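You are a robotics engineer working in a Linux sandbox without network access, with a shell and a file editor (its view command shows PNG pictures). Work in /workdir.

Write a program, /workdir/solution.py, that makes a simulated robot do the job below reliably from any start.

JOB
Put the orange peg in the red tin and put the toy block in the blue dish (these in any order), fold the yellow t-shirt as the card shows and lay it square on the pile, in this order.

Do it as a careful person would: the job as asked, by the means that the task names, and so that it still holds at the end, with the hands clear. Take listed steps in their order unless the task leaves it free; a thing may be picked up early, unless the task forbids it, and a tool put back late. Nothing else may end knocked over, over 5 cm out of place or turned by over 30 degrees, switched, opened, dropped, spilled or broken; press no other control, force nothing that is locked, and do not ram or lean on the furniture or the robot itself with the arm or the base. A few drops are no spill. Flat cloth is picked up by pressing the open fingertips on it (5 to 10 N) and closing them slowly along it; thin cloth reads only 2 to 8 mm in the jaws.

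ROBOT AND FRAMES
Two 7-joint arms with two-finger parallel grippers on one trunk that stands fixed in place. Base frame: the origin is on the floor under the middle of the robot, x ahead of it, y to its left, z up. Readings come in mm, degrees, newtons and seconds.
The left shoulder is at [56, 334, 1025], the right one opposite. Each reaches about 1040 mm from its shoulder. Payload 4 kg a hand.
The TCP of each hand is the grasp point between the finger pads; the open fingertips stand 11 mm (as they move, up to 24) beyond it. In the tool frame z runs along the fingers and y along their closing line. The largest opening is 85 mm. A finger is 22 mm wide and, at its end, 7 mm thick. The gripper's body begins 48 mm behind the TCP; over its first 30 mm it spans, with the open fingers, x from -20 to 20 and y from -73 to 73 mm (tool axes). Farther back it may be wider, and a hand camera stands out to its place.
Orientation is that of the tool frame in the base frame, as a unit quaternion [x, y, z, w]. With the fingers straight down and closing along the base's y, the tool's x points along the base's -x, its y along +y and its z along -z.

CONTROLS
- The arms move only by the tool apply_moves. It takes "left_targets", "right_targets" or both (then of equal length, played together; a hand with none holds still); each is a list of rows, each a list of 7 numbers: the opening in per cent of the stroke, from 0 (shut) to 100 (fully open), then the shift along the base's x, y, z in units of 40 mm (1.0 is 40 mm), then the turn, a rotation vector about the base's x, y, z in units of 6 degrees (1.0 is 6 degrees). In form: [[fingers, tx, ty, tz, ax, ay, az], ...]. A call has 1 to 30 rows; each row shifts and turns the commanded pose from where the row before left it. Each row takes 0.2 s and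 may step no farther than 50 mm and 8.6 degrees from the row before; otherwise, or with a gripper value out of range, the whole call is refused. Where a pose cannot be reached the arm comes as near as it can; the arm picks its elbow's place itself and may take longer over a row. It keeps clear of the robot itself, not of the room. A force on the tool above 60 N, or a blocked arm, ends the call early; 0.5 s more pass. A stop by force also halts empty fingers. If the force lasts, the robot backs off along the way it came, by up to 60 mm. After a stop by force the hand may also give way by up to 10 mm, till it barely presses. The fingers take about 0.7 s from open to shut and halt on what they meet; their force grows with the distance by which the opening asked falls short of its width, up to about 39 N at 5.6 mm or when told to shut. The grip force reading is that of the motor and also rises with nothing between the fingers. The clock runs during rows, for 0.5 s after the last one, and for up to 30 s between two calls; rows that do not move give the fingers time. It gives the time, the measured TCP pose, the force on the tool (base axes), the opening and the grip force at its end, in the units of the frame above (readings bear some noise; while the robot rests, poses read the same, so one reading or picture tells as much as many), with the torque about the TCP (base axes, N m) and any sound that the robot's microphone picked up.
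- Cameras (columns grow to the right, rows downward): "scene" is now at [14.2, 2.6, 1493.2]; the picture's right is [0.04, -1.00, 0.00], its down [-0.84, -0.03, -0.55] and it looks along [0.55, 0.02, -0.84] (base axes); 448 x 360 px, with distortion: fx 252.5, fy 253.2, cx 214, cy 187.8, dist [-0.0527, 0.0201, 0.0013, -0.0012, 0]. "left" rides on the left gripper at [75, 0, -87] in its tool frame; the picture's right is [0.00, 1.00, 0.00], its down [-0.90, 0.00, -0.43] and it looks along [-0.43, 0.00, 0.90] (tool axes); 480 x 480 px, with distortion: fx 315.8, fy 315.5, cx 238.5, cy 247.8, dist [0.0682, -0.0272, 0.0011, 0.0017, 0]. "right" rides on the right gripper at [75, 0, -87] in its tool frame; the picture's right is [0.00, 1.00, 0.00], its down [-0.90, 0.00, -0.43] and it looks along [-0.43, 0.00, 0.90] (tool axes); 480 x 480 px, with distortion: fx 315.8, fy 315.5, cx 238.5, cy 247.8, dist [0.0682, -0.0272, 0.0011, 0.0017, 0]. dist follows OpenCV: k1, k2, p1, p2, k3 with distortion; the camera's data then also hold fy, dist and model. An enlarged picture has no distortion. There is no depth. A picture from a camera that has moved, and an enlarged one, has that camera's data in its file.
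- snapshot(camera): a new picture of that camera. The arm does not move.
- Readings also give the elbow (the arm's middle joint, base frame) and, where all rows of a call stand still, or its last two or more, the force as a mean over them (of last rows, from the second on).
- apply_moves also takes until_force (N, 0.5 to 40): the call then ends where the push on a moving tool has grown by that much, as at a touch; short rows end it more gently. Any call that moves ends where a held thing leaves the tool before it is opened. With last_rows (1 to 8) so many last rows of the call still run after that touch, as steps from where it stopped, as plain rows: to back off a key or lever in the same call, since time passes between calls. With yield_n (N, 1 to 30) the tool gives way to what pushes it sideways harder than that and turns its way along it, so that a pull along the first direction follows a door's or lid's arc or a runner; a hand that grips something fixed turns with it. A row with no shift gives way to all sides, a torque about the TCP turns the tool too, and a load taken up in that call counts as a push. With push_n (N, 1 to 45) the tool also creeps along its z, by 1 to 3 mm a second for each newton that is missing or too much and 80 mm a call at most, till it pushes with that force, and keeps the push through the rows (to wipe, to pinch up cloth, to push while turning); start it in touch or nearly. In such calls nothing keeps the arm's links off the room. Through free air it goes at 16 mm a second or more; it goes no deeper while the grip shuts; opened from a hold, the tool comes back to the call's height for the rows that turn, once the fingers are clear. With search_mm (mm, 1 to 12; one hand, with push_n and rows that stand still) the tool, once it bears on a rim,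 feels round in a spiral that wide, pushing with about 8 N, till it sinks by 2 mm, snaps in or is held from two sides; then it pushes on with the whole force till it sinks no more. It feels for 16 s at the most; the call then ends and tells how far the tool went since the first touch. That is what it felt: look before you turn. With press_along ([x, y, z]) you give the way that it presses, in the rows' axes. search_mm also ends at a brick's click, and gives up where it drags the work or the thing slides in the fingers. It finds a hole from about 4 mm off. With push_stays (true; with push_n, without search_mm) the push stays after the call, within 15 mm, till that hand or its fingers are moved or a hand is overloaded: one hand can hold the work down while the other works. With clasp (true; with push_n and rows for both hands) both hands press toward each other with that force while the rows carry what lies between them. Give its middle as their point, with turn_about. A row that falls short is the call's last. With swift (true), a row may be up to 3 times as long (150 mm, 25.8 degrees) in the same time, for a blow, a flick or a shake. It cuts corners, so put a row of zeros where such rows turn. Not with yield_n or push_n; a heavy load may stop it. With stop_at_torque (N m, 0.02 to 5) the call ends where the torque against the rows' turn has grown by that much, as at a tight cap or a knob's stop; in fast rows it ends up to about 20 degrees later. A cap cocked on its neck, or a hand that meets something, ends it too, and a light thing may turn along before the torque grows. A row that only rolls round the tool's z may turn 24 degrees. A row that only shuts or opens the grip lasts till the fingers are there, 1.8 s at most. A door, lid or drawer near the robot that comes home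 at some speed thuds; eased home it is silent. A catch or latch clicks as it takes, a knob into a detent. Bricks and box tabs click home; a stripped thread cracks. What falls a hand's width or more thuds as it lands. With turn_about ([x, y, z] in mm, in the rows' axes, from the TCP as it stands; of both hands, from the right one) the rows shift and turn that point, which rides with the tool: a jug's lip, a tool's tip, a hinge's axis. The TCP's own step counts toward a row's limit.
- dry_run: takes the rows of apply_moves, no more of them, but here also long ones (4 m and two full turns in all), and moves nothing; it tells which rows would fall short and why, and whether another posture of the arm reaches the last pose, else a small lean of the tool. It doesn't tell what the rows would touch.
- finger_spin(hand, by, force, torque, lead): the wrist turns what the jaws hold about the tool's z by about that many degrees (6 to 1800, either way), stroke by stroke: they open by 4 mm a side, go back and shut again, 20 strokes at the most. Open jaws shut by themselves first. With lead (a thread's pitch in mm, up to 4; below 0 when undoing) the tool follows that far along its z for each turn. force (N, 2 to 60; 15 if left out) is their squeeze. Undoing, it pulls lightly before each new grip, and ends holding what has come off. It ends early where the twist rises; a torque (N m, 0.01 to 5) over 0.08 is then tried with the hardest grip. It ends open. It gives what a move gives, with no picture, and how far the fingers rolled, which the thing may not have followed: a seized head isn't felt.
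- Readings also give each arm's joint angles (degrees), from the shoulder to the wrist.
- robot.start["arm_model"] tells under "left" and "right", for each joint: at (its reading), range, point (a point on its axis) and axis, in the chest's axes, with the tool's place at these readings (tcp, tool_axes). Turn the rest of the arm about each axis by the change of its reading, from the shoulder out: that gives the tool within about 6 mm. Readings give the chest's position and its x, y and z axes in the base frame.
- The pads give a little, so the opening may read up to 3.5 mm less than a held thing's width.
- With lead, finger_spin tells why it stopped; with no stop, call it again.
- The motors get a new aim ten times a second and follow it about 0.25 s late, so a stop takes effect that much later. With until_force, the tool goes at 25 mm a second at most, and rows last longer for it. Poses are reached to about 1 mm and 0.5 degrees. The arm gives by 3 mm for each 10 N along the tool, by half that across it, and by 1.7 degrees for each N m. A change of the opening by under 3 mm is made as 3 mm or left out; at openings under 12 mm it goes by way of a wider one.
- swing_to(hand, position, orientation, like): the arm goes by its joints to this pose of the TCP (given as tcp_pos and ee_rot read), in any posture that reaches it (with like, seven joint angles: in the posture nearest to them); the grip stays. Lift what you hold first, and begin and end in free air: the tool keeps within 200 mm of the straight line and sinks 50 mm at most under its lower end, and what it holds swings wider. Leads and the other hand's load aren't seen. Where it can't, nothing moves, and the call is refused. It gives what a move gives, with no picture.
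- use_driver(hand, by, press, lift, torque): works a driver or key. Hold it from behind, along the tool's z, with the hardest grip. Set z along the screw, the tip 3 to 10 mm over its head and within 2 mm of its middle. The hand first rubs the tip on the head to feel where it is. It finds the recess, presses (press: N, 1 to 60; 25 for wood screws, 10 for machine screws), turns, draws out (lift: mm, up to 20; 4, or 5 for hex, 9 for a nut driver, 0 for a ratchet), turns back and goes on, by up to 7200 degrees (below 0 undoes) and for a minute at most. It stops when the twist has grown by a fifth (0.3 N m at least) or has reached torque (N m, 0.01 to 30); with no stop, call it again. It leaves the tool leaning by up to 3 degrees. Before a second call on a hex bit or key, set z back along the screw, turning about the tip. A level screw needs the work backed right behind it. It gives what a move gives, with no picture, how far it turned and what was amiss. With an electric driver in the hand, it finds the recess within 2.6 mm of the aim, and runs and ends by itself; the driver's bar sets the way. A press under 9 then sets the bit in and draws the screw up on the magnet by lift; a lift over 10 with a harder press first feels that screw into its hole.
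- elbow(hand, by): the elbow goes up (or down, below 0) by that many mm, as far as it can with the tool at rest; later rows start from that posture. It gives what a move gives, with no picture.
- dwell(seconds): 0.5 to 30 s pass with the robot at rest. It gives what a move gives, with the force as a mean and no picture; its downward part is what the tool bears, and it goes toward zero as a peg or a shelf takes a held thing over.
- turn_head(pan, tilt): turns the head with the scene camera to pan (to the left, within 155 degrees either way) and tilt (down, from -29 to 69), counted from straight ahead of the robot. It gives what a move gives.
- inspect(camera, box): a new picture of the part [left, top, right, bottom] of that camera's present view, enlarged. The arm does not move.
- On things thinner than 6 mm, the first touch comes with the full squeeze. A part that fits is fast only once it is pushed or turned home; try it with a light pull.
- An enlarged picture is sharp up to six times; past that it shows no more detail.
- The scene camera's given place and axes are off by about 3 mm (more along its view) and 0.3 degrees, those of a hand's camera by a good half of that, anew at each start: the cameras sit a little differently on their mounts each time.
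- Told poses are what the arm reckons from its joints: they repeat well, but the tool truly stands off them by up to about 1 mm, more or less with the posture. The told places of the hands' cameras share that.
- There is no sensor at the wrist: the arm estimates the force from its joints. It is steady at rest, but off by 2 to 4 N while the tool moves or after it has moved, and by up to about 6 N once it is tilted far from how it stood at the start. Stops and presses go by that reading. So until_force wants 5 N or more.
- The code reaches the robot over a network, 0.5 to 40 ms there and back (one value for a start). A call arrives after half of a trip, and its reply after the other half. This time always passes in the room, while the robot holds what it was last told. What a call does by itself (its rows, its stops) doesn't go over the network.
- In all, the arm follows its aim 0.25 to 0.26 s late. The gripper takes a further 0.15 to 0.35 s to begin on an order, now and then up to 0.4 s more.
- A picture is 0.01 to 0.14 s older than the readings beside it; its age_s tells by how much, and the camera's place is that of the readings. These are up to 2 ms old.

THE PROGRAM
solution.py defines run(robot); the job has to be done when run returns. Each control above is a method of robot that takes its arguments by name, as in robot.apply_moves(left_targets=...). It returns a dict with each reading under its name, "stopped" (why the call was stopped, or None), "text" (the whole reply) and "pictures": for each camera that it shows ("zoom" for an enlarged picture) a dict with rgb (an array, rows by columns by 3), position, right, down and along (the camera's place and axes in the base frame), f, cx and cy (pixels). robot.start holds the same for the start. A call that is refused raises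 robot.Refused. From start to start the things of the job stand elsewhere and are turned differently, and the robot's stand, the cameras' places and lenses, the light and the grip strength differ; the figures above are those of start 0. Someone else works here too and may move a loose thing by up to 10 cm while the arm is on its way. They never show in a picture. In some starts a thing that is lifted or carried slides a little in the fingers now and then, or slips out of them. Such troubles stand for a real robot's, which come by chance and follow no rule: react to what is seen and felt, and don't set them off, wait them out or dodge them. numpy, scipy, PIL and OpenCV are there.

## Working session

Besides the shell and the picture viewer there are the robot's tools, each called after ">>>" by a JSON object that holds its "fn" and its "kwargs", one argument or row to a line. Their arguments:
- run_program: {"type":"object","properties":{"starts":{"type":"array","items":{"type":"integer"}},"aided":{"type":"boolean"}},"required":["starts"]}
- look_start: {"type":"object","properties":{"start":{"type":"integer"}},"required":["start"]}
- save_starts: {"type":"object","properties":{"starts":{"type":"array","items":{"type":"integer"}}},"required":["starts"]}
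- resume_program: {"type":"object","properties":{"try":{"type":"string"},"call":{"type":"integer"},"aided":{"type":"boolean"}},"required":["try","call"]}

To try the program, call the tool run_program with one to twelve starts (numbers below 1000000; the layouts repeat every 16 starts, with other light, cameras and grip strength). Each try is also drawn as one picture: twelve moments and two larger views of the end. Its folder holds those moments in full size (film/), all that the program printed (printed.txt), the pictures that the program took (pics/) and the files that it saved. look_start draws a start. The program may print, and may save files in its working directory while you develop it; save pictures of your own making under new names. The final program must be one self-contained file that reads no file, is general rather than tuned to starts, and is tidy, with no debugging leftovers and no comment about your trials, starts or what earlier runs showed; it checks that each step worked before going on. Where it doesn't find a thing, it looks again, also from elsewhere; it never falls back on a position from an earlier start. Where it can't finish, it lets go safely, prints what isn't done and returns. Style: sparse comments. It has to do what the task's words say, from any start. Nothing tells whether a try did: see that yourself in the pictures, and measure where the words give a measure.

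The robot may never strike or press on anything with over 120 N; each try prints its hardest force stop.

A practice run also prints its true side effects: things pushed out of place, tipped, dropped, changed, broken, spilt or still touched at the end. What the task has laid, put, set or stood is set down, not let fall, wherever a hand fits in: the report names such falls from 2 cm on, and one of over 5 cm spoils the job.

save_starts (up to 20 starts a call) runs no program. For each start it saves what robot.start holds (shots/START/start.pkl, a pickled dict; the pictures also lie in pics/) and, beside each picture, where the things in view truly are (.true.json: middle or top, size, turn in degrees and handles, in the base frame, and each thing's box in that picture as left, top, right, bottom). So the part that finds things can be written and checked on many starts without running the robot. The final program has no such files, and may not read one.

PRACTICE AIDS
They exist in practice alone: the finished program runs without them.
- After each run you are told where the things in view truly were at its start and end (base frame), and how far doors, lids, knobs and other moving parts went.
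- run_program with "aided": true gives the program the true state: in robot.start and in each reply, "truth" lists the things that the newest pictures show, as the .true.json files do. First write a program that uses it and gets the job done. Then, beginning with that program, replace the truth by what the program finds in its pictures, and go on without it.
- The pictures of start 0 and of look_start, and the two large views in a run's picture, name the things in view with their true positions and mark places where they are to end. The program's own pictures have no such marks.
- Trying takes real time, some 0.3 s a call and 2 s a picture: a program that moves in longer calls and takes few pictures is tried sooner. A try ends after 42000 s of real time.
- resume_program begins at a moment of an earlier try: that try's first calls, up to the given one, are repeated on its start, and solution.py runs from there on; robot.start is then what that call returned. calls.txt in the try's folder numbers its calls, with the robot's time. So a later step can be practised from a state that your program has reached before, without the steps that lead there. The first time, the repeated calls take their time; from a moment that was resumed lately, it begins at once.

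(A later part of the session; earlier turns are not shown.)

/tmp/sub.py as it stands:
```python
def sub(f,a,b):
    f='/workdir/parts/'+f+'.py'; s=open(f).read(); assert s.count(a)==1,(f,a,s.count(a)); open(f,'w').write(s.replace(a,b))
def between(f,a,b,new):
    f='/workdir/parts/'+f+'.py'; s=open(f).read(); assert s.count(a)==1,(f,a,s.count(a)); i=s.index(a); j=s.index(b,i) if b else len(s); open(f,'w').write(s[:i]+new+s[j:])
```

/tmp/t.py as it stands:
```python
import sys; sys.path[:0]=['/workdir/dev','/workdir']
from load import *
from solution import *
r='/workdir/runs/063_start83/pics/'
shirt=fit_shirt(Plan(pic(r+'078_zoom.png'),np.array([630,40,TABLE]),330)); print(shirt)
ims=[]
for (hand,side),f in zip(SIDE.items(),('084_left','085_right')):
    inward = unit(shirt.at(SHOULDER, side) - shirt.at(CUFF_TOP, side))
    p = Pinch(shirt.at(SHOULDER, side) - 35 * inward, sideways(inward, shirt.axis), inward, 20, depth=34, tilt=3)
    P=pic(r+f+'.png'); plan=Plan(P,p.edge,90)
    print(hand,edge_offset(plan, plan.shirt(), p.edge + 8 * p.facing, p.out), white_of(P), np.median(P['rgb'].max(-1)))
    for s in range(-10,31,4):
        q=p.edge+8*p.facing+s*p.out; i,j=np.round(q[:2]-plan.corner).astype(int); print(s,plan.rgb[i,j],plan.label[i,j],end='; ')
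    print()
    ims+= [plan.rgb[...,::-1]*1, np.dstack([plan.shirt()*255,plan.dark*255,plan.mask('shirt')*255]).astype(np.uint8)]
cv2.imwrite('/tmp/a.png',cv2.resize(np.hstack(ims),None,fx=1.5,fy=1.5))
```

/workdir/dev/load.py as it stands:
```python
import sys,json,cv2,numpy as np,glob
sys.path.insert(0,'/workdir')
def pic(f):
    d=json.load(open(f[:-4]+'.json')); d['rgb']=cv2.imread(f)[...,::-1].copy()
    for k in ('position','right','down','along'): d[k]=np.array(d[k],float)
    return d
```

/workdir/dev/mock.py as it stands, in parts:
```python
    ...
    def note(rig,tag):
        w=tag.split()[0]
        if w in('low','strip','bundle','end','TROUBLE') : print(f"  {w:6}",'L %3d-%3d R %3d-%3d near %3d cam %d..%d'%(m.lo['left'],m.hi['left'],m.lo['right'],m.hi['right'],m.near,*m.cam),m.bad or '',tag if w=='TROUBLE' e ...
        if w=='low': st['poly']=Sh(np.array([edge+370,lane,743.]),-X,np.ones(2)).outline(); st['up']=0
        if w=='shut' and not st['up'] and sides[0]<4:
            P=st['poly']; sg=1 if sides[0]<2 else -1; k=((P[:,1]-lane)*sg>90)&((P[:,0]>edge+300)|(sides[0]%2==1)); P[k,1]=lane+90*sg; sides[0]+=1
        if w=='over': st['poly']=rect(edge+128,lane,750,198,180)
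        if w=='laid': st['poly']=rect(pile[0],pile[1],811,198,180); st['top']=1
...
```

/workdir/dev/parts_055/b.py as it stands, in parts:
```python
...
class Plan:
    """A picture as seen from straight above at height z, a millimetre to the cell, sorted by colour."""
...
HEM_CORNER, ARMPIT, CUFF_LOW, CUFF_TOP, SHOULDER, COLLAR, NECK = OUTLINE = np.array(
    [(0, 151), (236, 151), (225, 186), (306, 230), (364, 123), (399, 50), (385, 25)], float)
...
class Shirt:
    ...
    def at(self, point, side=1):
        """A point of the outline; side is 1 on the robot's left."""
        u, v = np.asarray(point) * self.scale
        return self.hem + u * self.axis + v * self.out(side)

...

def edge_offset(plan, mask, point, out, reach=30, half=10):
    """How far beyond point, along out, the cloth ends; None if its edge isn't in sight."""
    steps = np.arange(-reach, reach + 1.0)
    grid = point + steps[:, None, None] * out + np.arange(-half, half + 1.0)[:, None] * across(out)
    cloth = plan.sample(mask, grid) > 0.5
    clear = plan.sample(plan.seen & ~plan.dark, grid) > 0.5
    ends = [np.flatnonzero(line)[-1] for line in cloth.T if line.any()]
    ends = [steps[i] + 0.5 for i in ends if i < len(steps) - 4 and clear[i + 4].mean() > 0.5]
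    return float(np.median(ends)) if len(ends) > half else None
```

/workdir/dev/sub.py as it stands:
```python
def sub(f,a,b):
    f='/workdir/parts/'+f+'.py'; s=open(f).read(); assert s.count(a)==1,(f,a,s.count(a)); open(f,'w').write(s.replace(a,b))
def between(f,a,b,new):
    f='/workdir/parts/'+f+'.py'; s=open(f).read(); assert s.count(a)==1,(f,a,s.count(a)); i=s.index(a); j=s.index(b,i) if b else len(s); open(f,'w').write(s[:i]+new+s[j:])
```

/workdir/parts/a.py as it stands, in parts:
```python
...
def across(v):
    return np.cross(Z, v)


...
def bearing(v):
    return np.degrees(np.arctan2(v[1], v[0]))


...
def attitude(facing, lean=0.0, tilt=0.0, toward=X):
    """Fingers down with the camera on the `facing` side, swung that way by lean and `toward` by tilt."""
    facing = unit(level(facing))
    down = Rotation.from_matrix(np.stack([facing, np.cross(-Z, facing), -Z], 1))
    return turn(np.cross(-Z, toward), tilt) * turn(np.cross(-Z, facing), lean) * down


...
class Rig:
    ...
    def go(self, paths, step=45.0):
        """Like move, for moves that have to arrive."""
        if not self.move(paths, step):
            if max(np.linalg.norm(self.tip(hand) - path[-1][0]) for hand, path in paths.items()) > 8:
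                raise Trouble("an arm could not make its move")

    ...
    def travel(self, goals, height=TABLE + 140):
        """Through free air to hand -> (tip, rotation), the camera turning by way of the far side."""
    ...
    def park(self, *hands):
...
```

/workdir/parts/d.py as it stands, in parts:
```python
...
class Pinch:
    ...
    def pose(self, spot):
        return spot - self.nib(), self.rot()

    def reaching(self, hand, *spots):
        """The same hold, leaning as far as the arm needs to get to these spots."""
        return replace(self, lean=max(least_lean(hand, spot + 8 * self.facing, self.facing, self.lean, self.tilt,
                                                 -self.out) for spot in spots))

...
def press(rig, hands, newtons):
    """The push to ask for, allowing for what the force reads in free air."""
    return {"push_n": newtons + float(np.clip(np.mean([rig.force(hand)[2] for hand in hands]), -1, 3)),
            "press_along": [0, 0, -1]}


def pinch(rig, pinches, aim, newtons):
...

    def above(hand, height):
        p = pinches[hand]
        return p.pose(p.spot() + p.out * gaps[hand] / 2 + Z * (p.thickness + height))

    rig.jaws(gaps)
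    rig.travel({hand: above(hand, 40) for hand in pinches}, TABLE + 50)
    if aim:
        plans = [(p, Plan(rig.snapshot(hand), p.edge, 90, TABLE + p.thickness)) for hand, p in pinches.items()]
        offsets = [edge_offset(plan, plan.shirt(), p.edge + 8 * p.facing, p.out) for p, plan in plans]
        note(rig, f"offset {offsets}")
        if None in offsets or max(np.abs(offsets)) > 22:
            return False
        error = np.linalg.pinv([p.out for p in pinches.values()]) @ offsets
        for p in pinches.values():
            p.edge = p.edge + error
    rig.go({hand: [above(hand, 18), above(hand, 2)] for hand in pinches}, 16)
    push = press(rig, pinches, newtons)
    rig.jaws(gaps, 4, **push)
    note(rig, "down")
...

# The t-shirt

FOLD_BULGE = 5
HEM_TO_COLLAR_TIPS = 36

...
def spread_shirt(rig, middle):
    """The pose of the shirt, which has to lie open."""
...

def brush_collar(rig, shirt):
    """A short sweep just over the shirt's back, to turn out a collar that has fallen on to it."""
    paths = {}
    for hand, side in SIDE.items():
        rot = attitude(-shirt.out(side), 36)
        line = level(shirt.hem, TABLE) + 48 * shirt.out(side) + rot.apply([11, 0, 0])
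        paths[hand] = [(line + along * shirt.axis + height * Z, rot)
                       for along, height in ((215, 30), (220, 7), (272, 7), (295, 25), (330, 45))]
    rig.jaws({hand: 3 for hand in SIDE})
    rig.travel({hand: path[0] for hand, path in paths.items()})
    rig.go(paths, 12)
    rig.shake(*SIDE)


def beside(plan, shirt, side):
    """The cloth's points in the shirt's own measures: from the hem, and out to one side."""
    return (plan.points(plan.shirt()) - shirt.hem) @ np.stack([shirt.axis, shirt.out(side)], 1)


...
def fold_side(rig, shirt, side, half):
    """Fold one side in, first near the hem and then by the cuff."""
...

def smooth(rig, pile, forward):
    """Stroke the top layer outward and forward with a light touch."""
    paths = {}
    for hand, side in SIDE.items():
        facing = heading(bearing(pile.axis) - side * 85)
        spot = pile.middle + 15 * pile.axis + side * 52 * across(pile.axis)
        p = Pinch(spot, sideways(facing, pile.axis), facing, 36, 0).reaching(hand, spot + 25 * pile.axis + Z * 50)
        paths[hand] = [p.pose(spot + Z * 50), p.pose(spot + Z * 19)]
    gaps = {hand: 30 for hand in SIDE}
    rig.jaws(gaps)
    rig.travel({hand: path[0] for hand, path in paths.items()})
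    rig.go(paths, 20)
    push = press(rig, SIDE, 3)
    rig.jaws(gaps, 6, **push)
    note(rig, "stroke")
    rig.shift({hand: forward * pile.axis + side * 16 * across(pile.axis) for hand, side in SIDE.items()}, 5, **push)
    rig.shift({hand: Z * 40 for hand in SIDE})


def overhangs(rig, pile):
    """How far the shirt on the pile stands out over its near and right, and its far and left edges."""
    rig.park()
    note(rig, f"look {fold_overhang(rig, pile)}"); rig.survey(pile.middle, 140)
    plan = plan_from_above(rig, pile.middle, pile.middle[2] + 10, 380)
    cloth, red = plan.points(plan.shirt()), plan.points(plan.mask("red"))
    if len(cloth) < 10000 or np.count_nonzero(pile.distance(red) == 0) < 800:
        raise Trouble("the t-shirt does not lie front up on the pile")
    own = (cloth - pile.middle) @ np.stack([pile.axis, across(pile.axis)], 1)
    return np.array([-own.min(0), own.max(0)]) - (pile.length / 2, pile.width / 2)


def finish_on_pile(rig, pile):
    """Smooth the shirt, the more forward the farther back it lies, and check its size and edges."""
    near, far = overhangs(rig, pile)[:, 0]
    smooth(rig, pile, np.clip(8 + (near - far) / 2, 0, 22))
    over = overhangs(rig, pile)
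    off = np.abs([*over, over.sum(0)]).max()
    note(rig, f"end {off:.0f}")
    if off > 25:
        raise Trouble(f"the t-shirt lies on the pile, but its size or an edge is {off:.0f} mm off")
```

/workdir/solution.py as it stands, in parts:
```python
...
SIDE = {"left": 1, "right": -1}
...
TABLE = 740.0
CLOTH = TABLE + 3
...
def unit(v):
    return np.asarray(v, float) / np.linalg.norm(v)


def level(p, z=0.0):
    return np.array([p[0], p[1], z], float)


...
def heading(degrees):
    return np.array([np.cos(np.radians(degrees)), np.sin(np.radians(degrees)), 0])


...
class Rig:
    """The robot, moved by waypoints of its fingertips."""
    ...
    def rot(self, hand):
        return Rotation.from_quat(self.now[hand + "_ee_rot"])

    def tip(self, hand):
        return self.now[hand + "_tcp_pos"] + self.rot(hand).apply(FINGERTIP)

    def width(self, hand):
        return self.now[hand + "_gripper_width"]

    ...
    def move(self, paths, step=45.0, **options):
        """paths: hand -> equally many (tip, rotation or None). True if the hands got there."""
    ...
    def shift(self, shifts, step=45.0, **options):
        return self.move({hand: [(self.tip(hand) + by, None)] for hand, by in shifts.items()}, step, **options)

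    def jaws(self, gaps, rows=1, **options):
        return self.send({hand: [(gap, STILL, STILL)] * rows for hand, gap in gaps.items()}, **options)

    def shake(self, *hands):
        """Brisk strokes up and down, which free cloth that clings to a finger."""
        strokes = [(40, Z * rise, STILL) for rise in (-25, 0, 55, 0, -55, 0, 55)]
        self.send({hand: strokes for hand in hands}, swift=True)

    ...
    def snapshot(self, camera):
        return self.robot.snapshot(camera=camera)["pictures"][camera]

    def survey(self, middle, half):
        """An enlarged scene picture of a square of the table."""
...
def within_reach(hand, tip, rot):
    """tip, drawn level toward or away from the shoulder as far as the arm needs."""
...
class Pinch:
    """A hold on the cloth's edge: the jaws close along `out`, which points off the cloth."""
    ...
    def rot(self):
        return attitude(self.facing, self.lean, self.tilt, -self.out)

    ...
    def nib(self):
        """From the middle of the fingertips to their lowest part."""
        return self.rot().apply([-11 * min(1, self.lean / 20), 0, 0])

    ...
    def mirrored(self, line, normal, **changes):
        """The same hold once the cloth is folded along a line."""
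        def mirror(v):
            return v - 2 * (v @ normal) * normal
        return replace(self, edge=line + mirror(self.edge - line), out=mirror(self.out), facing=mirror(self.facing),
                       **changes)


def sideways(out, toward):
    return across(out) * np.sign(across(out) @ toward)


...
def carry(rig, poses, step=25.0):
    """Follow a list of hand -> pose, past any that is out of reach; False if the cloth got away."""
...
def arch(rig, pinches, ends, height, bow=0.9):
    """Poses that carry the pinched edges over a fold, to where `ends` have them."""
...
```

View /tmp/a.png

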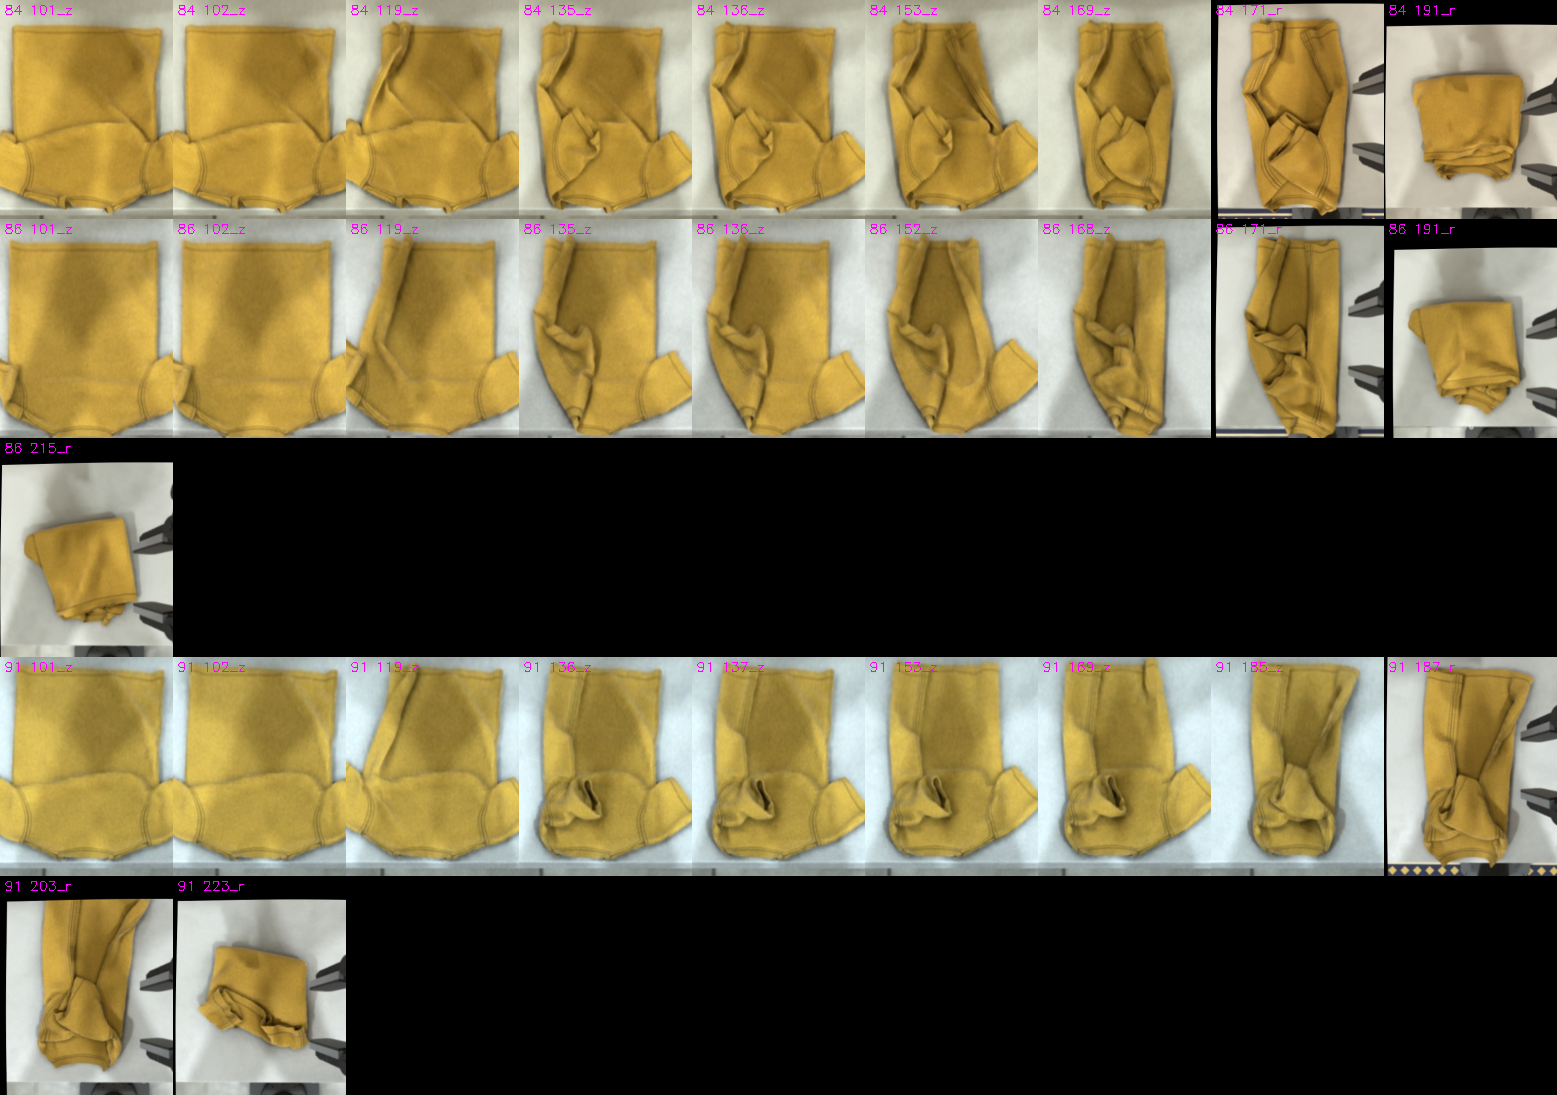

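```bash
cd /workdir && cat dev/lay.sh; sed -n 78,101p runs/063_start86/calls.txt | tr '\n' ';'; ls runs/063_start86/film; python3 - <<'E'
import cv2,numpy as np,glob
def g(s,n,c=None):
    im=cv2.imread(glob.glob(f'/workdir/runs/063_start{s}/pics/{n}*.png')[0]); h,w=im.shape[:2]
    if c: im=im[int(c[1]*h):int(c[3]*h),int(c[0]*w):int(c[2]*w)]
    im=cv2.convertScaleAbs(im,alpha=min(2.5,225/max(1,np.percentile(im[...,2],97))))
    return cv2.resize(im,(int(380*im.shape[1]/im.shape[0]),380),interpolation=cv2.INTER_CUBIC)
print([f.split('/')[-1] for f in sorted(glob.glob('/workdir/runs/063_start86/pics/1[0-4]*png'))])
cv2.imwrite('/tmp/a.png',np.hstack([g(86,'101',(0.05,.4,.4,.9)),g(86,'124'),g(84,'107'),g(91,'141')]))
E
```

```text
#!/bin/bash
cd /workdir; cat parts/{a,b,c,d,e,dev}.py > solution.py
cat >> solution.py
cat >> solution.py <<'P'

def run(robot):
    rig = Rig(robot); rig.gap = {h: 0 for h in SIDE}
    rig.scene = rig.snapshot("scene")
    sp = [rig.tip(h) - rig.rot(h).apply([10, 0, 0]) for h in SIDE]
    far, lane, z = np.mean(sp, 0); half = (sp[0][1] - sp[1][1]) / 2 - 5; drop = z - TABLE - 30; near = far - drop - 55
    note(rig, f"far {far:.0f} drop {drop:.0f} half {half:.0f} near {near:.0f}")
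    def both(x, height, lean=26, tilt=0, wider=5, yaw=0):
        while True:
            rots = {hand: attitude(heading(-side * (90 + yaw)), lean, tilt) for hand, side in SIDE.items()}
            poses = {hand: ([x, lane + SIDE[hand] * (half + wider), TABLE + height] + rot.apply([10, 0, 0]), rot)
                     for hand, rot in rots.items()}
            if tilt > 60 or max(stretch(hand, *poses[hand]) for hand in SIDE) < REACH:
                return poses
            tilt += 1
    def show(tag):
        note(rig, tag); m = (rig.tip("left") + rig.tip("right")) / 2
        px = project(rig.scene, m + np.array([[130, 260, 0], [-100, -260, 0]]))
        robot.inspect(camera="scene", box=[int(v) for v in np.r_[np.maximum(px.min(0), 0), px.max(0)]])
    lay(rig, both, far, near, drop, show)
    spread_shirt(rig, np.array([near + 140, lane, TABLE]))
P
78 110.0 s apply_moves;79 111.9 s apply_moves;80 114.3 s apply_moves;81 115.2 s apply_moves;82 119.3 s apply_moves;83 119.3 s inspect;84 119.7 s inspect;85 123.4 s apply_moves;86 124.5 s apply_moves;87 125.8 s apply_moves;88 125.9 s snapshot;89 127.2 s apply_moves;90 128.6 s apply_moves;91 131.0 s apply_moves;92 132.0 s apply_moves;93 134.3 s apply_moves;94 135.4 s apply_moves;95 136.7 s apply_moves;96 138.7 s apply_moves;97 142.8 s apply_moves;98 142.8 s inspect;99 146.1 s apply_moves;100 147.2 s apply_moves;101 148.6 s apply_moves;00_0s.png
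01_19s.png
02_44s.png
03_61s.png
04_86s.png
05_105s.png
06_134s.png
07_161s.png
08_203s.png
09_239s.png
10_300s.png
11_348s.png
['101_zoom.png', '102_zoom.png', '107_left.png', '119_zoom.png', '123_left.png', '135_zoom.png', '136_zoom.png', '141_right.png']Traceback (most recent call last):
  File "<stdin>", line 8, in <module>
  File "<stdin>", line 3, in g
IndexError: list index out of range
```

View /tmp/a.png

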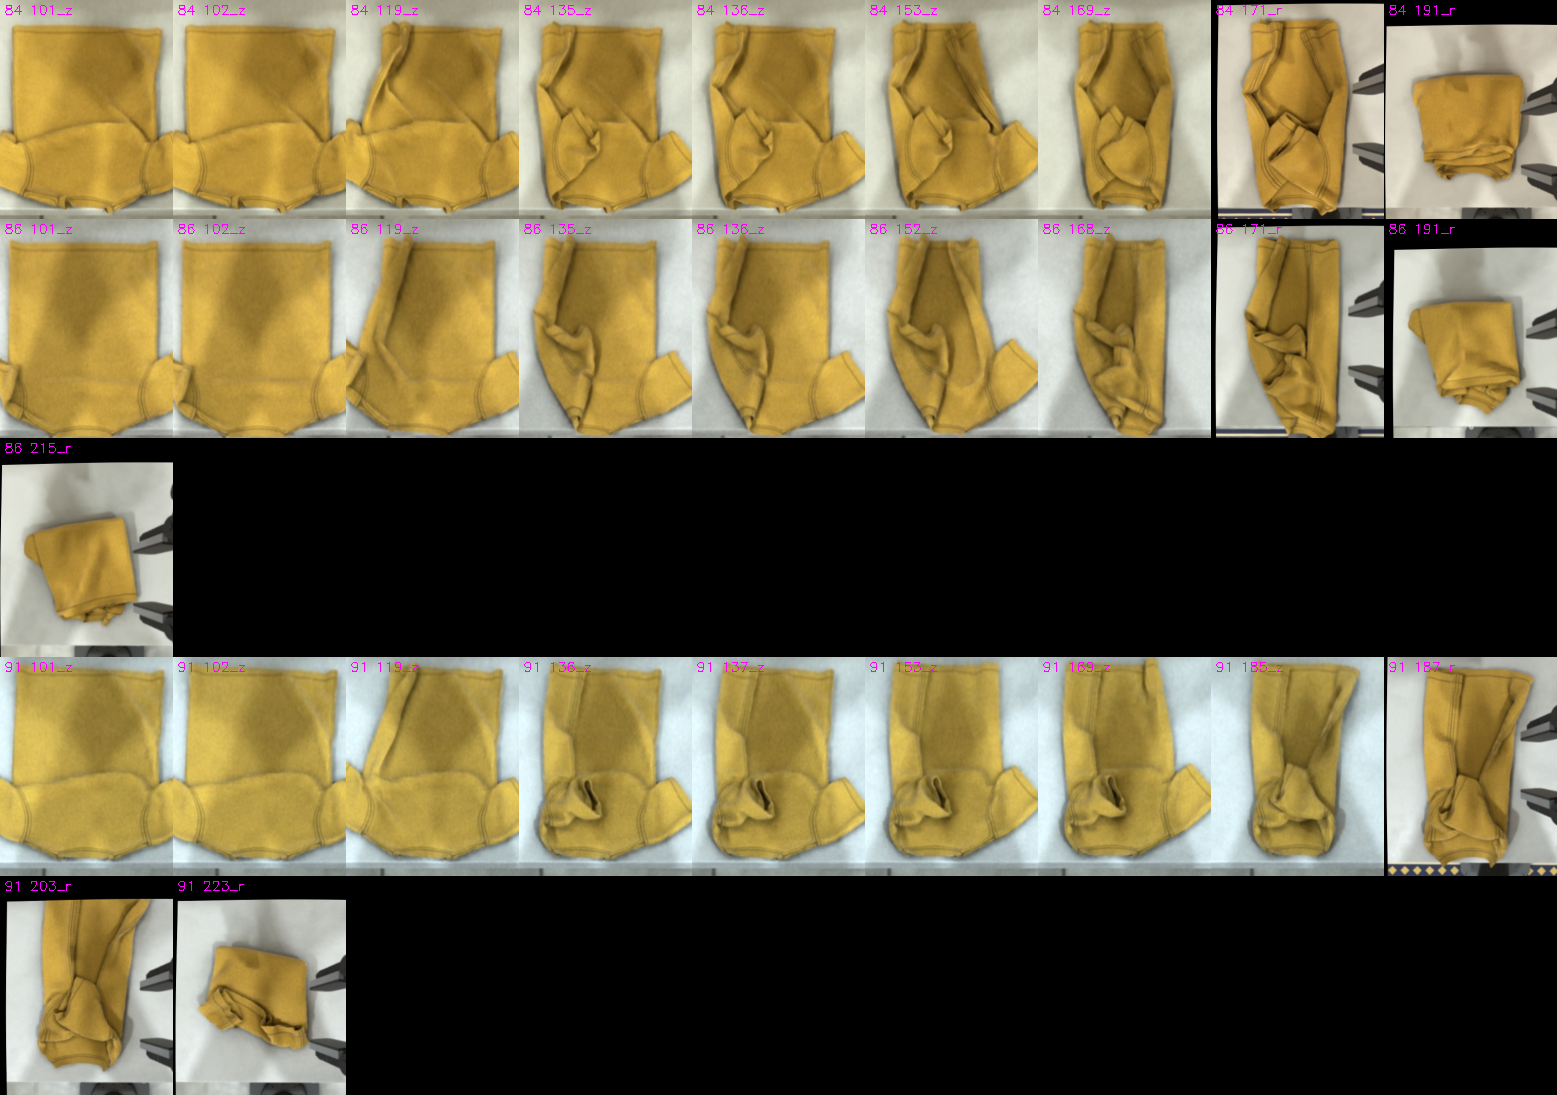

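```bash
cd /workdir && cat > dev/g.py <<'E'
import sys,cv2,numpy as np,glob,os
# usage: g.py height cols RUN:START:PIC[:l,t,r,b] ...
if os.path.exists('/tmp/a.png'): os.remove('/tmp/a.png')
H,cols=int(sys.argv[1]),int(sys.argv[2]); ims=[]
for a in sys.argv[3:]:
    a=a.split(':')
    for f in sorted(glob.glob(f'/workdir/runs/{a[0]}_start{a[1]}/pics/{a[2]}*.png')):
        if f.split('/')[-1].startswith('000'): continue
        im=cv2.imread(f); h,w=im.shape[:2]
        if len(a)>3: c=[float(v) for v in a[3].split(',')]; im=im[int(c[1]*h):int(c[3]*h),int(c[0]*w):int(c[2]*w)]
        im=cv2.convertScaleAbs(im,alpha=min(2.5,225/max(1,np.percentile(im[...,2],97))))
        im=cv2.resize(im,(int(H*im.shape[1]/im.shape[0]),H),interpolation=cv2.INTER_CUBIC if H>im.shape[0] else cv2.INTER_AREA)
        cv2.putText(im,f.split('/')[3].replace('_start',' ')+' '+f.split('/')[-1][:3],(4,14),0,.45,(255,0,255),1); ims.append(im)
rows=[np.hstack(ims[i:i+cols]) for i in range(0,len(ims),cols)]; W=max(r.shape[1] for r in rows)
cv2.imwrite('/tmp/a.png',np.vstack([cv2.copyMakeBorder(r,0,0,0,W-r.shape[1],0) for r in rows]))
E
python3 dev/g.py 380 4 063:86:101:0.05,.4,.4,.9 063:86:123 063:84:107 063:91:141; sed -n 68,78p runs/063_start86/calls.txt | tr '\n' ';'; echo;  sed -n 68,85p runs/063_start84/calls.txt | tr '\n' ';'; echo; sed -n 74,85p runs/063_start91/calls.txt | tr '\n' ';'; sed -n 110,128p runs/063_start91/calls.txt | tr '\n' ';'
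```

```text
68 93.8 s apply_moves;69 93.9 s snapshot;70 93.9 s snapshot;71 95.1 s apply_moves;72 96.4 s apply_moves;73 98.4 s apply_moves;74 99.1 s apply_moves;75 102.8 s apply_moves;76 104.8 s dwell;77 108.9 s apply_moves;78 110.0 s apply_moves;
68 89.7 s apply_moves;69 89.8 s snapshot;70 89.8 s snapshot;71 91.0 s apply_moves;72 92.3 s apply_moves;73 94.2 s apply_moves;74 94.9 s apply_moves;75 98.4 s apply_moves;76 100.5 s dwell;77 104.6 s apply_moves;78 105.7 s apply_moves;79 107.6 s apply_moves;80 110.2 s apply_moves;81 111.1 s apply_moves;82 115.2 s apply_moves;83 115.2 s inspect;84 115.5 s inspect;85 119.2 s apply_moves;
74 96.6 s apply_moves;75 100.2 s apply_moves;76 102.2 s dwell;77 106.6 s apply_moves;78 107.8 s apply_moves;79 109.6 s apply_moves;80 111.7 s apply_moves;81 112.6 s apply_moves;82 116.7 s apply_moves;83 116.7 s inspect;84 117.0 s inspect;85 121.7 s apply_moves;110 160.5 s apply_moves;111 164.6 s apply_moves;112 164.6 s inspect;113 164.8 s inspect;114 168.9 s apply_moves;115 169.8 s apply_moves;116 171.1 s apply_moves;117 171.1 s snapshot;118 172.2 s apply_moves;119 173.6 s apply_moves;120 175.4 s apply_moves;121 176.2 s apply_moves;122 178.4 s apply_moves;123 179.8 s apply_moves;124 181.1 s apply_moves;125 183.0 s apply_moves;126 187.1 s apply_moves;127 187.1 s inspect;128 191.2 s apply_moves;
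```

View /tmp/a.png

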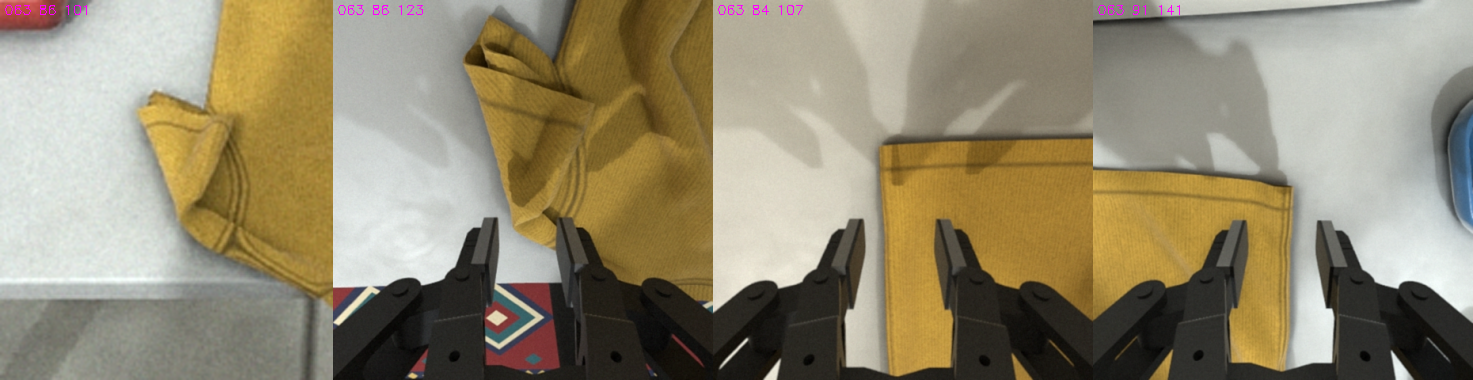

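```bash
cd /workdir && cat > dev/h.sh <<'E'
#!/bin/bash
# harness: stdin defines exp(rig)
cd /workdir; cat parts/{a,b,c,d,e,dev}.py > solution.py
cat >> solution.py
cat >> solution.py <<'P'

def see(rig, middle, half=110, tag="see"):
    note(rig, tag); return rig.survey(np.array(middle, float), half)
def run(robot):
    rig = Rig(robot); rig.gap = {h: 0 if rig.width(h) < 14 else rig.width(h) for h in SIDE}
    rig.scene = rig.snapshot("scene")
    exp(rig)
P
python3 -c "import ast;ast.parse(open('solution.py').read())"
E
chmod +x dev/h.sh; dev/h.sh <<'E'
def exp(rig):
    t = rig.now["t"]
    if t < 130:
        m = level(rig.tip("left"), TABLE) + 30 * X
        s = lambda tag: see(rig, m, 110, tag)
        s("low")
        ways = {hand: heading(180 - side * 45) for hand, side in SIDE.items()}
        rig.jaws({hand: min(rig.width(hand) + 14, 85) for hand in ways}); s("open")
        rig.move({hand: [(rig.tip(hand) + way * 40, None), (within_reach(hand, rig.tip(hand) + way * 48 + Z * 50, rig.rot(hand)), None)] for hand, way in ways.items()}, 18); s("up")
        rig.shake(*ways); s("shaken")
        rig.shift({hand: 60 * X + 60 * Z for hand in SIDE}); s("away")
    else:
        hand, out = "right", -Y
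        m = level(rig.tip(hand), TABLE) + 30 * Y - 30 * X
        def s(tag): see(rig, m, 110, tag); rig.snapshot(hand)
        s("held")
        r = rig.rot(hand); lean = np.degrees(np.arccos(-r.apply(Z)[2])); facing = unit(level(r.apply(X))); out = sideways(facing, -Y)
        p = Pinch(level(rig.tip(hand), CLOTH), out, facing, lean, depth=27); p.edge = level(rig.tip(hand) + p.nib(), CLOTH) + 27 * out
        q = p.mirrored(p.edge - 60 * out, out, tilt=10); note(rig, f"lean {lean}")
        carry(rig, arch(rig, {hand: p}, {hand: q}, 10)); s("over")
        rig.jaws({hand: rig.width(hand) + 22}); s("open")
        rig.move({hand: [(rig.tip(hand) + q.out * 12, None), (within_reach(hand, rig.tip(hand) + q.out * 20 + Z * 50, rig.rot(hand)), None)]}, 18); s("up")
        rig.shake(hand); s("shaken")
E
```

```text
(no output)
```

>>> {"fn": "resume_program", "kwargs": {
  "try": "063_start86",
  "call": 77
}}

```text
start 86: the program ran to its end; ended at 115 s after 10 calls; force stops 0; side effects: none; picture: runs/064_start86/film.png
truly, at the start (base frame, mm): orange peg middle [560.0, 444.0, 748.0], turned 9.0 degrees; red tin top [655.0, 335.0, 744.0], turned -90.0 degrees; toy block middle [776.0, -267.0, 756.0], turned 148.0 degrees; blue dish top [695.0, -420.0, 744.0], turned -90.0 degrees; yellow t-shirt middle [625.0, -10.0, 742.0], its own corners (two of the hem, then the upper outer ends) [[420.0, 141.0, 742.0], [420.0, -161.0, 743.0], [726.0, -240.0, 743.0], [726.0, 220.0, 743.0]], the middle of its top edge [805.0, -10.0, 742.0], 100% lying open; folded green t-shirt middle [530.0, -380.0, 791.0], turned -90.0 degrees; red tin middle [655.0, 335.0, 760.0], turned -90.0 degrees; folded cream t-shirt middle [532.0, -375.0, 770.0],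 turned -89.0 degrees; folded blue t-shirt middle [527.0, -381.0, 750.0], turned -91.0 degrees; blue dish middle [695.0, -420.0, 750.0], turned -90.0 degrees
truly, at the end (base frame, mm): orange peg middle [657.0, 331.0, 752.0], turned 5.0 degrees; red tin top [655.0, 335.0, 744.0], turned -90.0 degrees; toy block middle [693.0, -421.0, 760.0], turned 172.0 degrees; blue dish top [695.0, -420.0, 744.0], turned -90.0 degrees; yellow t-shirt middle [555.0, 12.0, 744.0], its own corners (two of the hem, then the upper outer ends) [[756.0, 156.0, 742.0], [752.0, -134.0, 751.0], [461.0, -209.0, 752.0], [504.0, 145.0, 764.0]], the middle of its top edge [382.0, 14.0, 739.0], 97% lying open; folded green t-shirt middle [530.0, -380.0, 791.0], turned -90.0 degrees; folded cream t-shirt middle [532.0, -375.0, 770.0], turned -89.0 degrees; folded blue t-shirt middle [527.0, -381.0, 750.0], turned -91.0 degrees; red tin middle [655.0, 335.0, 760.0], turned -90.0 degrees; blue dish middle [695.0, -420.0, 750.0], turned -90.0 degrees
```

>>> {"fn": "resume_program", "kwargs": {
  "try": "063_start91",
  "call": 121
}}

```text
start 91: the program ran to its end; ended at 183 s after 15 calls; force stops 0; side effects: none; picture: runs/065_start91/film.png
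truly, at the start (base frame, mm): orange peg middle [473.0, 322.0, 748.0], turned -24.0 degrees; red tin top [655.0, 385.0, 744.0], turned -90.0 degrees; toy block middle [561.0, -155.0, 756.0], turned -71.0 degrees; blue dish top [770.0, -289.0, 744.0], turned 100.0 degrees; yellow t-shirt middle [625.0, 40.0, 742.0], its own corners (two of the hem, then the upper outer ends) [[420.0, 191.0, 742.0], [420.0, -111.0, 743.0], [726.0, -190.0, 743.0], [726.0, 270.0, 743.0]], the middle of its top edge [805.0, 40.0, 742.0], 100% lying open; folded green t-shirt middle [530.0, -330.0, 791.0], turned -90.0 degrees; folded cream t-shirt middle [532.0, -325.0, 770.0], turned -89.0 degrees; folded blue t-shirt middle [527.0, -331.0, 750.0], turned -91.0 degrees; red tin middle [655.0, 385.0, 760.0], turned -90.0 degrees
truly, at the end (base frame, mm): orange peg middle [657.0, 383.0, 752.0], turned 3.0 degrees; red tin top [655.0, 385.0, 744.0], turned -90.0 degrees; yellow t-shirt middle [577.0, -6.0, 748.0], its own corners (two of the hem, then the upper outer ends) [[763.0, 33.0, 755.0], [751.0, -24.0, 758.0], [506.0, -195.0, 754.0], [475.0, -19.0, 769.0]], the middle of its top edge [406.0, 16.0, 742.0], 67% lying open; folding card middle [960.0, -3.0, 873.0], turned -89.0 degrees; blue dish middle [770.0, -289.0, 750.0], turned 100.0 degrees; red tin middle [655.0, 385.0, 760.0], turned -90.0 degrees; folded cream t-shirt middle [532.0, -325.0, 770.0], turned -89.0 degrees; folded green t-shirt middle [530.0, -330.0, 791.0], turned -90.0 degrees; folded blue t-shirt middle [527.0, -331.0, 750.0], turned -91.0 degrees
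```

```bash
cd /workdir && cat runs/064_start86/log.txt runs/065_start91/log.txt; python3 dev/g.py 250 5 '064:86:*zoom' '065:91:*zoom' '065:91:*right'
```

```text
low t=108.9 rt=247  | l [440, 136, 749] F[0, 1, 1] w3.2 | r [441, -137, 748] F[1, 0, 0] w3.7
open t=110.3 rt=258  | l [440, 137, 749] F[0, 1, 0] w17.2 | r [440, -137, 748] F[0, -1, 0] w17.7
up t=112.1 rt=270  | l [407, 170, 799] F[1, 2, 1] w17.2 | r [407, -171, 798] F[1, -1, 0] w17.7
shaken t=114.3 rt=273  | l [406, 171, 829] F[1, 2, -1] w40.5 | r [406, -171, 828] F[0, 0, -1] w39.6
away t=115.2 rt=274  | l [466, 170, 889] F[0, 2, 0] w40.5 | r [467, -171, 888] F[-1, 0, 0] w39.6
held t=176.2 rt=438  | r [739, -107, 747] F[2, -1, 2] w3.2
lean 14.830900109250821 t=176.2 rt=440  | r [739, -107, 747] F[2, -1, 2] w3.2
over t=178.5 rt=481  | r [742, -42, 753] F[0, -1, 1] w3.2
open t=179.6 rt=491  | r [742, -42, 754] F[0, -2, 0] w25.2
up t=180.9 rt=502  | r [738, -24, 804] F[1, -2, 2] w25.2
shaken t=182.8 rt=506  | r [738, -24, 833] F[-1, -1, 0] w40.0
```

View /tmp/a.png

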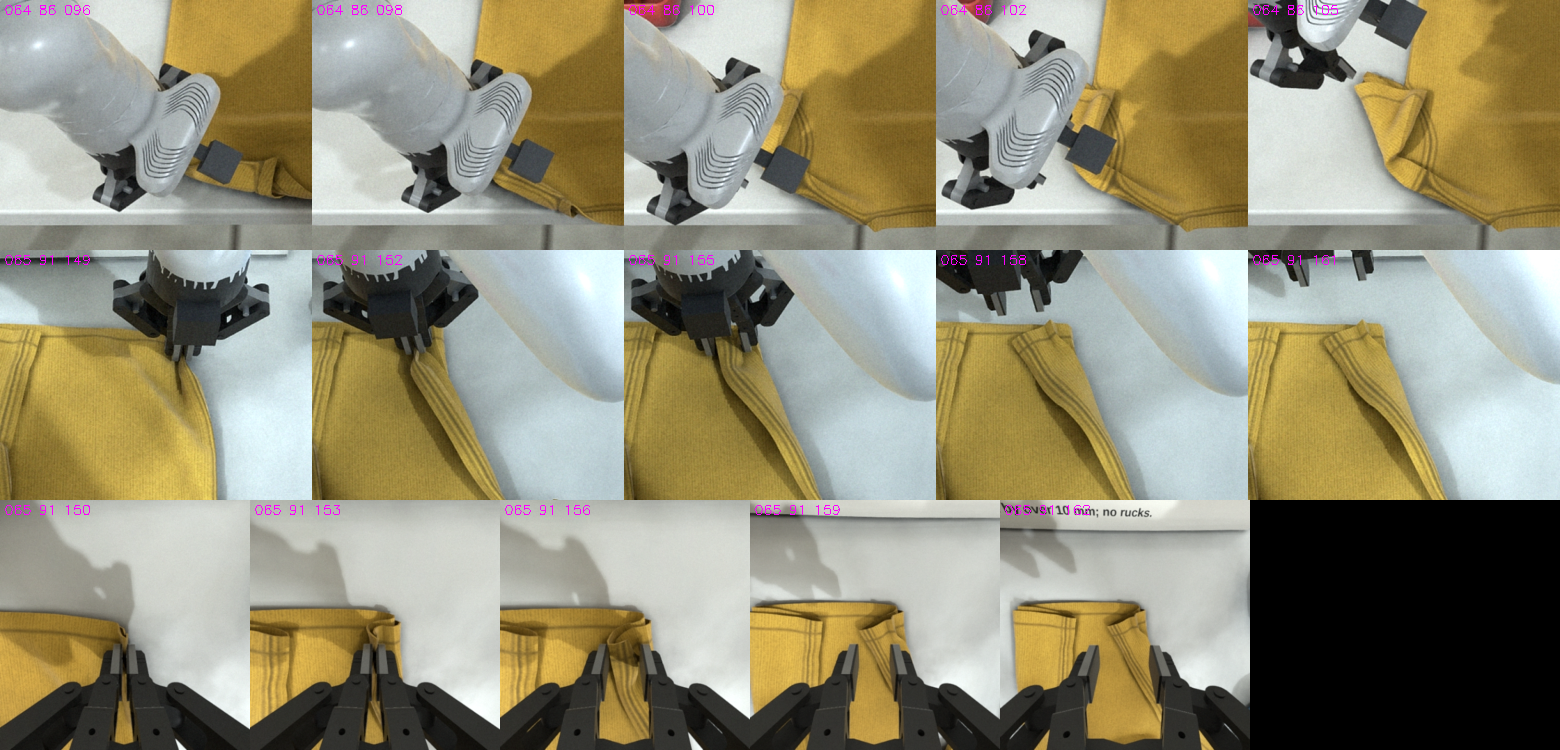

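```bash
cd /workdir && cp -r parts dev/parts_063 && cd dev && python3 - <<'E'
from sub import *
between('d','def smooth(rig','def overhangs','')
sub('d','''

# The t-shirt
''','''

def stroke(rig, middle, axis, forward, outward, newtons=3):
    """Touch the cloth lightly on both sides of middle, and draw it along axis and outward."""
    paths = {}
    for hand, side in SIDE.items():
        facing = heading(bearing(axis) - side * 85)
        spot = middle + side * 52 * across(axis)
        p = Pinch(spot, sideways(facing, axis), facing, 36, 0).reaching(hand, spot + 25 * axis + Z * 30)
        paths[hand] = [p.pose(spot + Z * 30), p.pose(spot)]
    gaps = {hand: 30 for hand in SIDE}
    rig.jaws(gaps)
    rig.travel({hand: path[0] for hand, path in paths.items()})
    rig.go(paths, 20)
    push = press(rig, SIDE, newtons)
    rig.jaws(gaps, 6, **push)
    note(rig, "stroke")
    rig.shift({hand: forward * axis + side * outward * across(axis) for hand, side in SIDE.items()}, 5, **push)
    rig.shift({hand: Z * 40 for hand in SIDE})


def brush(rig, paths):
    """Pass the shut fingers along paths just above the cloth, to turn back what has fallen on to it."""
    rig.jaws({hand: 3 for hand in paths})
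    rig.travel({hand: path[0] for hand, path in paths.items()})
    rig.go(paths, 12)
    rig.shake(*paths)


# The t-shirt
''')
sub('d','''    smooth(rig, pile, np.clip(8 + (near - far) / 2, 0, 22))''','''    stroke(rig, pile.middle + 15 * pile.axis + 19 * Z, pile.axis, np.clip(8 + (near - far) / 2, 0, 22), 16)''')
between('d','def brush_collar','def beside','''def brush_collar(rig, shirt):
    paths = {}
    for hand, side in SIDE.items():
        rot = attitude(-shirt.out(side), 36)
        line = level(shirt.hem, TABLE) + 48 * shirt.out(side) + rot.apply([11, 0, 0])
        paths[hand] = [(line + along * shirt.axis + height * Z, rot)
                       for along, height in ((215, 30), (220, 7), (272, 7), (295, 25), (330, 45))]
    brush(rig, paths)


def brush_sleeve(rig, shirt, hand):
    start, tip = (level(shirt.at(point, SIDE[hand]), TABLE) for point in ((250, 85), CUFF_TOP))
    rot = attitude(sideways(unit(tip - start), X))
    brush(rig, {hand: [(start + k * (tip - start) + height * Z, rot)
                       for k, height in ((0, 30), (0.1, 7), (1, 7), (1.1, 45))]})


''')
sub('b','''def edge_offset(plan, mask, point, out, reach=30, half=10):''','''def edge_offset(plan, mask, point, out, reach=36, half=10):''')
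sub('d','''        plans = [(p, Plan(rig.snapshot(hand), p.edge, 90, TABLE + p.thickness)) for hand, p in pinches.items()]
        offsets = [edge_offset(plan, plan.shirt(), p.edge + 8 * p.facing, p.out) for p, plan in plans]
        note(rig, f"offset {offsets}")
        if None in offsets or max(np.abs(offsets)) > 22:''','''        offsets = [p.offset(rig.snapshot(hand)) for hand, p in pinches.items()]
        note(rig, f"offset {offsets}")
        if None in offsets or max(np.abs(offsets)) > 28:''')
sub('d','''    def reaching(self, hand, *spots):''','''    def offset(self, picture):
        """How far out the cloth's edge is seen to lie, as near to the fingers as they leave it in sight."""
        plan = Plan(picture, self.edge, 90, TABLE + self.thickness)
        offsets = (edge_offset(plan, plan.shirt(), self.edge + ahead * self.facing, self.out) for ahead in (8, 20, 32))
        return next((offset for offset in offsets if offset is not None), None)

    def reaching(self, hand, *spots):''')
E
cd ..; dev/h.sh <<'E'
def exp(rig):
    t = rig.now["t"]; m = np.array([585, 0, TABLE])
    if t < 117:
        shirt = spread_shirt(rig, m)
        stroke(rig, level(shirt.at((300, 0)), TABLE + 9), -shirt.axis, -22, 8)
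        shirt = spread_shirt(rig, m)
        for side in SIDE.values():
            fold_side(rig, shirt, side, 85)
    elif t < 130:
        shirt = spread_shirt(rig, m)
        brush_sleeve(rig, shirt, "left")
        shirt = spread_shirt(rig, m)
    else:
        hand, out = "right", Y
        m = level(rig.tip(hand), TABLE) - 30 * Y - 30 * X
        def s(tag): see(rig, m, 110, tag)
        s("over")
        rig.jaws({hand: rig.width(hand) + 22}); s("open")
        rig.move({hand: [(rig.tip(hand) + out * 12, None), (within_reach(hand, rig.tip(hand) + out * 20 + Z * 50, rig.rot(hand)), None)]}, 18); s("up")
        rig.shake(hand); s("shaken"); rig.park(); s("parked")
E
sed -i 's/edge_offset(plan, plan.shirt(), p.edge + 8 \* p.facing, p.out)/p.offset(P)/' /tmp/t.py; python3 /tmp/t.py | grep -E '^(left|right)'
```

```text
left 14.5 [0.03 0.06] 83.0
right 15.5 [-0.04  0.  ] 107.0
```

>>> {"fn": "resume_program", "kwargs": {
  "try": "063_start84",
  "call": 82
}}

```text
start 84: the program ran to its end; ended at 222 s after 68 calls; force stops 0; side effects: none; picture: runs/066_start84/film.png
truly, at the start (base frame, mm): orange peg middle [518.0, 287.0, 748.0], turned 12.0 degrees; red tin top [655.0, 385.0, 744.0], turned -90.0 degrees; toy block middle [693.0, -256.0, 756.0], turned 173.0 degrees; blue dish top [695.0, -370.0, 744.0], turned -90.0 degrees; yellow t-shirt middle [616.0, 59.0, 742.0], its own corners (two of the hem, then the upper outer ends) [[406.0, 203.0, 742.0], [416.0, -98.0, 742.0], [725.0, -167.0, 743.0], [709.0, 293.0, 743.0]], the middle of its top edge [796.0, 65.0, 742.0], 100% lying open; folded green t-shirt middle [531.0, -330.0, 791.0], turned -90.0 degrees; folded cream t-shirt middle [532.0, -325.0, 770.0], turned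 -89.0 degrees; folded blue t-shirt middle [527.0, -331.0, 750.0], turned -91.0 degrees; red tin middle [655.0, 385.0, 760.0], turned -90.0 degrees; blue dish middle [695.0, -370.0, 750.0], turned -90.0 degrees
truly, at the end (base frame, mm): orange peg middle [659.0, 384.0, 752.0], turned 1.0 degrees; red tin top [655.0, 385.0, 744.0], turned -90.0 degrees; toy block middle [695.0, -370.0, 760.0], turned 87.0 degrees; blue dish top [695.0, -370.0, 744.0], turned -90.0 degrees; yellow t-shirt middle [548.0, 7.0, 749.0], its own corners (two of the hem, then the upper outer ends) [[731.0, 30.0, 753.0], [724.0, -25.0, 755.0], [461.0, 44.0, 759.0], [472.0, -14.0, 755.0]], the middle of its top edge [388.0, 13.0, 740.0], 53% lying open; folded green t-shirt middle [531.0, -330.0, 791.0], turned -90.0 degrees; folded cream t-shirt middle [532.0, -325.0, 770.0], turned -89.0 degrees; folded blue t-shirt middle [527.0, -331.0, 750.0], turned -91.0 degrees; red tin middle [655.0, 385.0, 760.0], turned -90.0 degrees; blue dish middle [695.0, -370.0, 750.0], turned -90.0 degrees
```

>>> {"fn": "resume_program", "kwargs": {
  "try": "063_start86",
  "call": 82
}}

```text
start 86: the program ran to its end; ended at 134 s after 8 calls; force stops 0; side effects: none; picture: runs/067_start86/film.png
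truly, at the start (base frame, mm): orange peg middle [560.0, 444.0, 748.0], turned 9.0 degrees; red tin top [655.0, 335.0, 744.0], turned -90.0 degrees; toy block middle [776.0, -267.0, 756.0], turned 148.0 degrees; blue dish top [695.0, -420.0, 744.0], turned -90.0 degrees; yellow t-shirt middle [625.0, -10.0, 742.0], its own corners (two of the hem, then the upper outer ends) [[420.0, 141.0, 742.0], [420.0, -161.0, 743.0], [726.0, -240.0, 743.0], [726.0, 220.0, 743.0]], the middle of its top edge [805.0, -10.0, 742.0], 100% lying open; folded green t-shirt middle [530.0, -380.0, 791.0], turned -90.0 degrees; red tin middle [655.0, 335.0, 760.0], turned -90.0 degrees; folded cream t-shirt middle [532.0, -375.0, 770.0], turned -89.0 degrees; folded blue t-shirt middle [527.0, -381.0, 750.0], turned -91.0 degrees; blue dish middle [695.0, -420.0, 750.0], turned -90.0 degrees
truly, at the end (base frame, mm): orange peg middle [657.0, 331.0, 752.0], turned 5.0 degrees; red tin top [655.0, 335.0, 744.0], turned -90.0 degrees; toy block middle [693.0, -421.0, 760.0], turned 172.0 degrees; blue dish top [695.0, -420.0, 744.0], turned -90.0 degrees; yellow t-shirt middle [554.0, 13.0, 743.0], its own corners (two of the hem, then the upper outer ends) [[756.0, 156.0, 742.0], [752.0, -134.0, 751.0], [461.0, -210.0, 752.0], [457.0, 240.0, 747.0]], the middle of its top edge [381.0, 14.0, 738.0], 100% lying open; folded green t-shirt middle [530.0, -380.0, 791.0], turned -90.0 degrees; folded cream t-shirt middle [532.0, -375.0, 770.0], turned -89.0 degrees; folded blue t-shirt middle [527.0, -381.0, 750.0], turned -91.0 degrees; blue dish middle [695.0, -420.0, 750.0], turned -90.0 degrees; red tin middle [655.0, 335.0, 760.0], turned -90.0 degrees
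```

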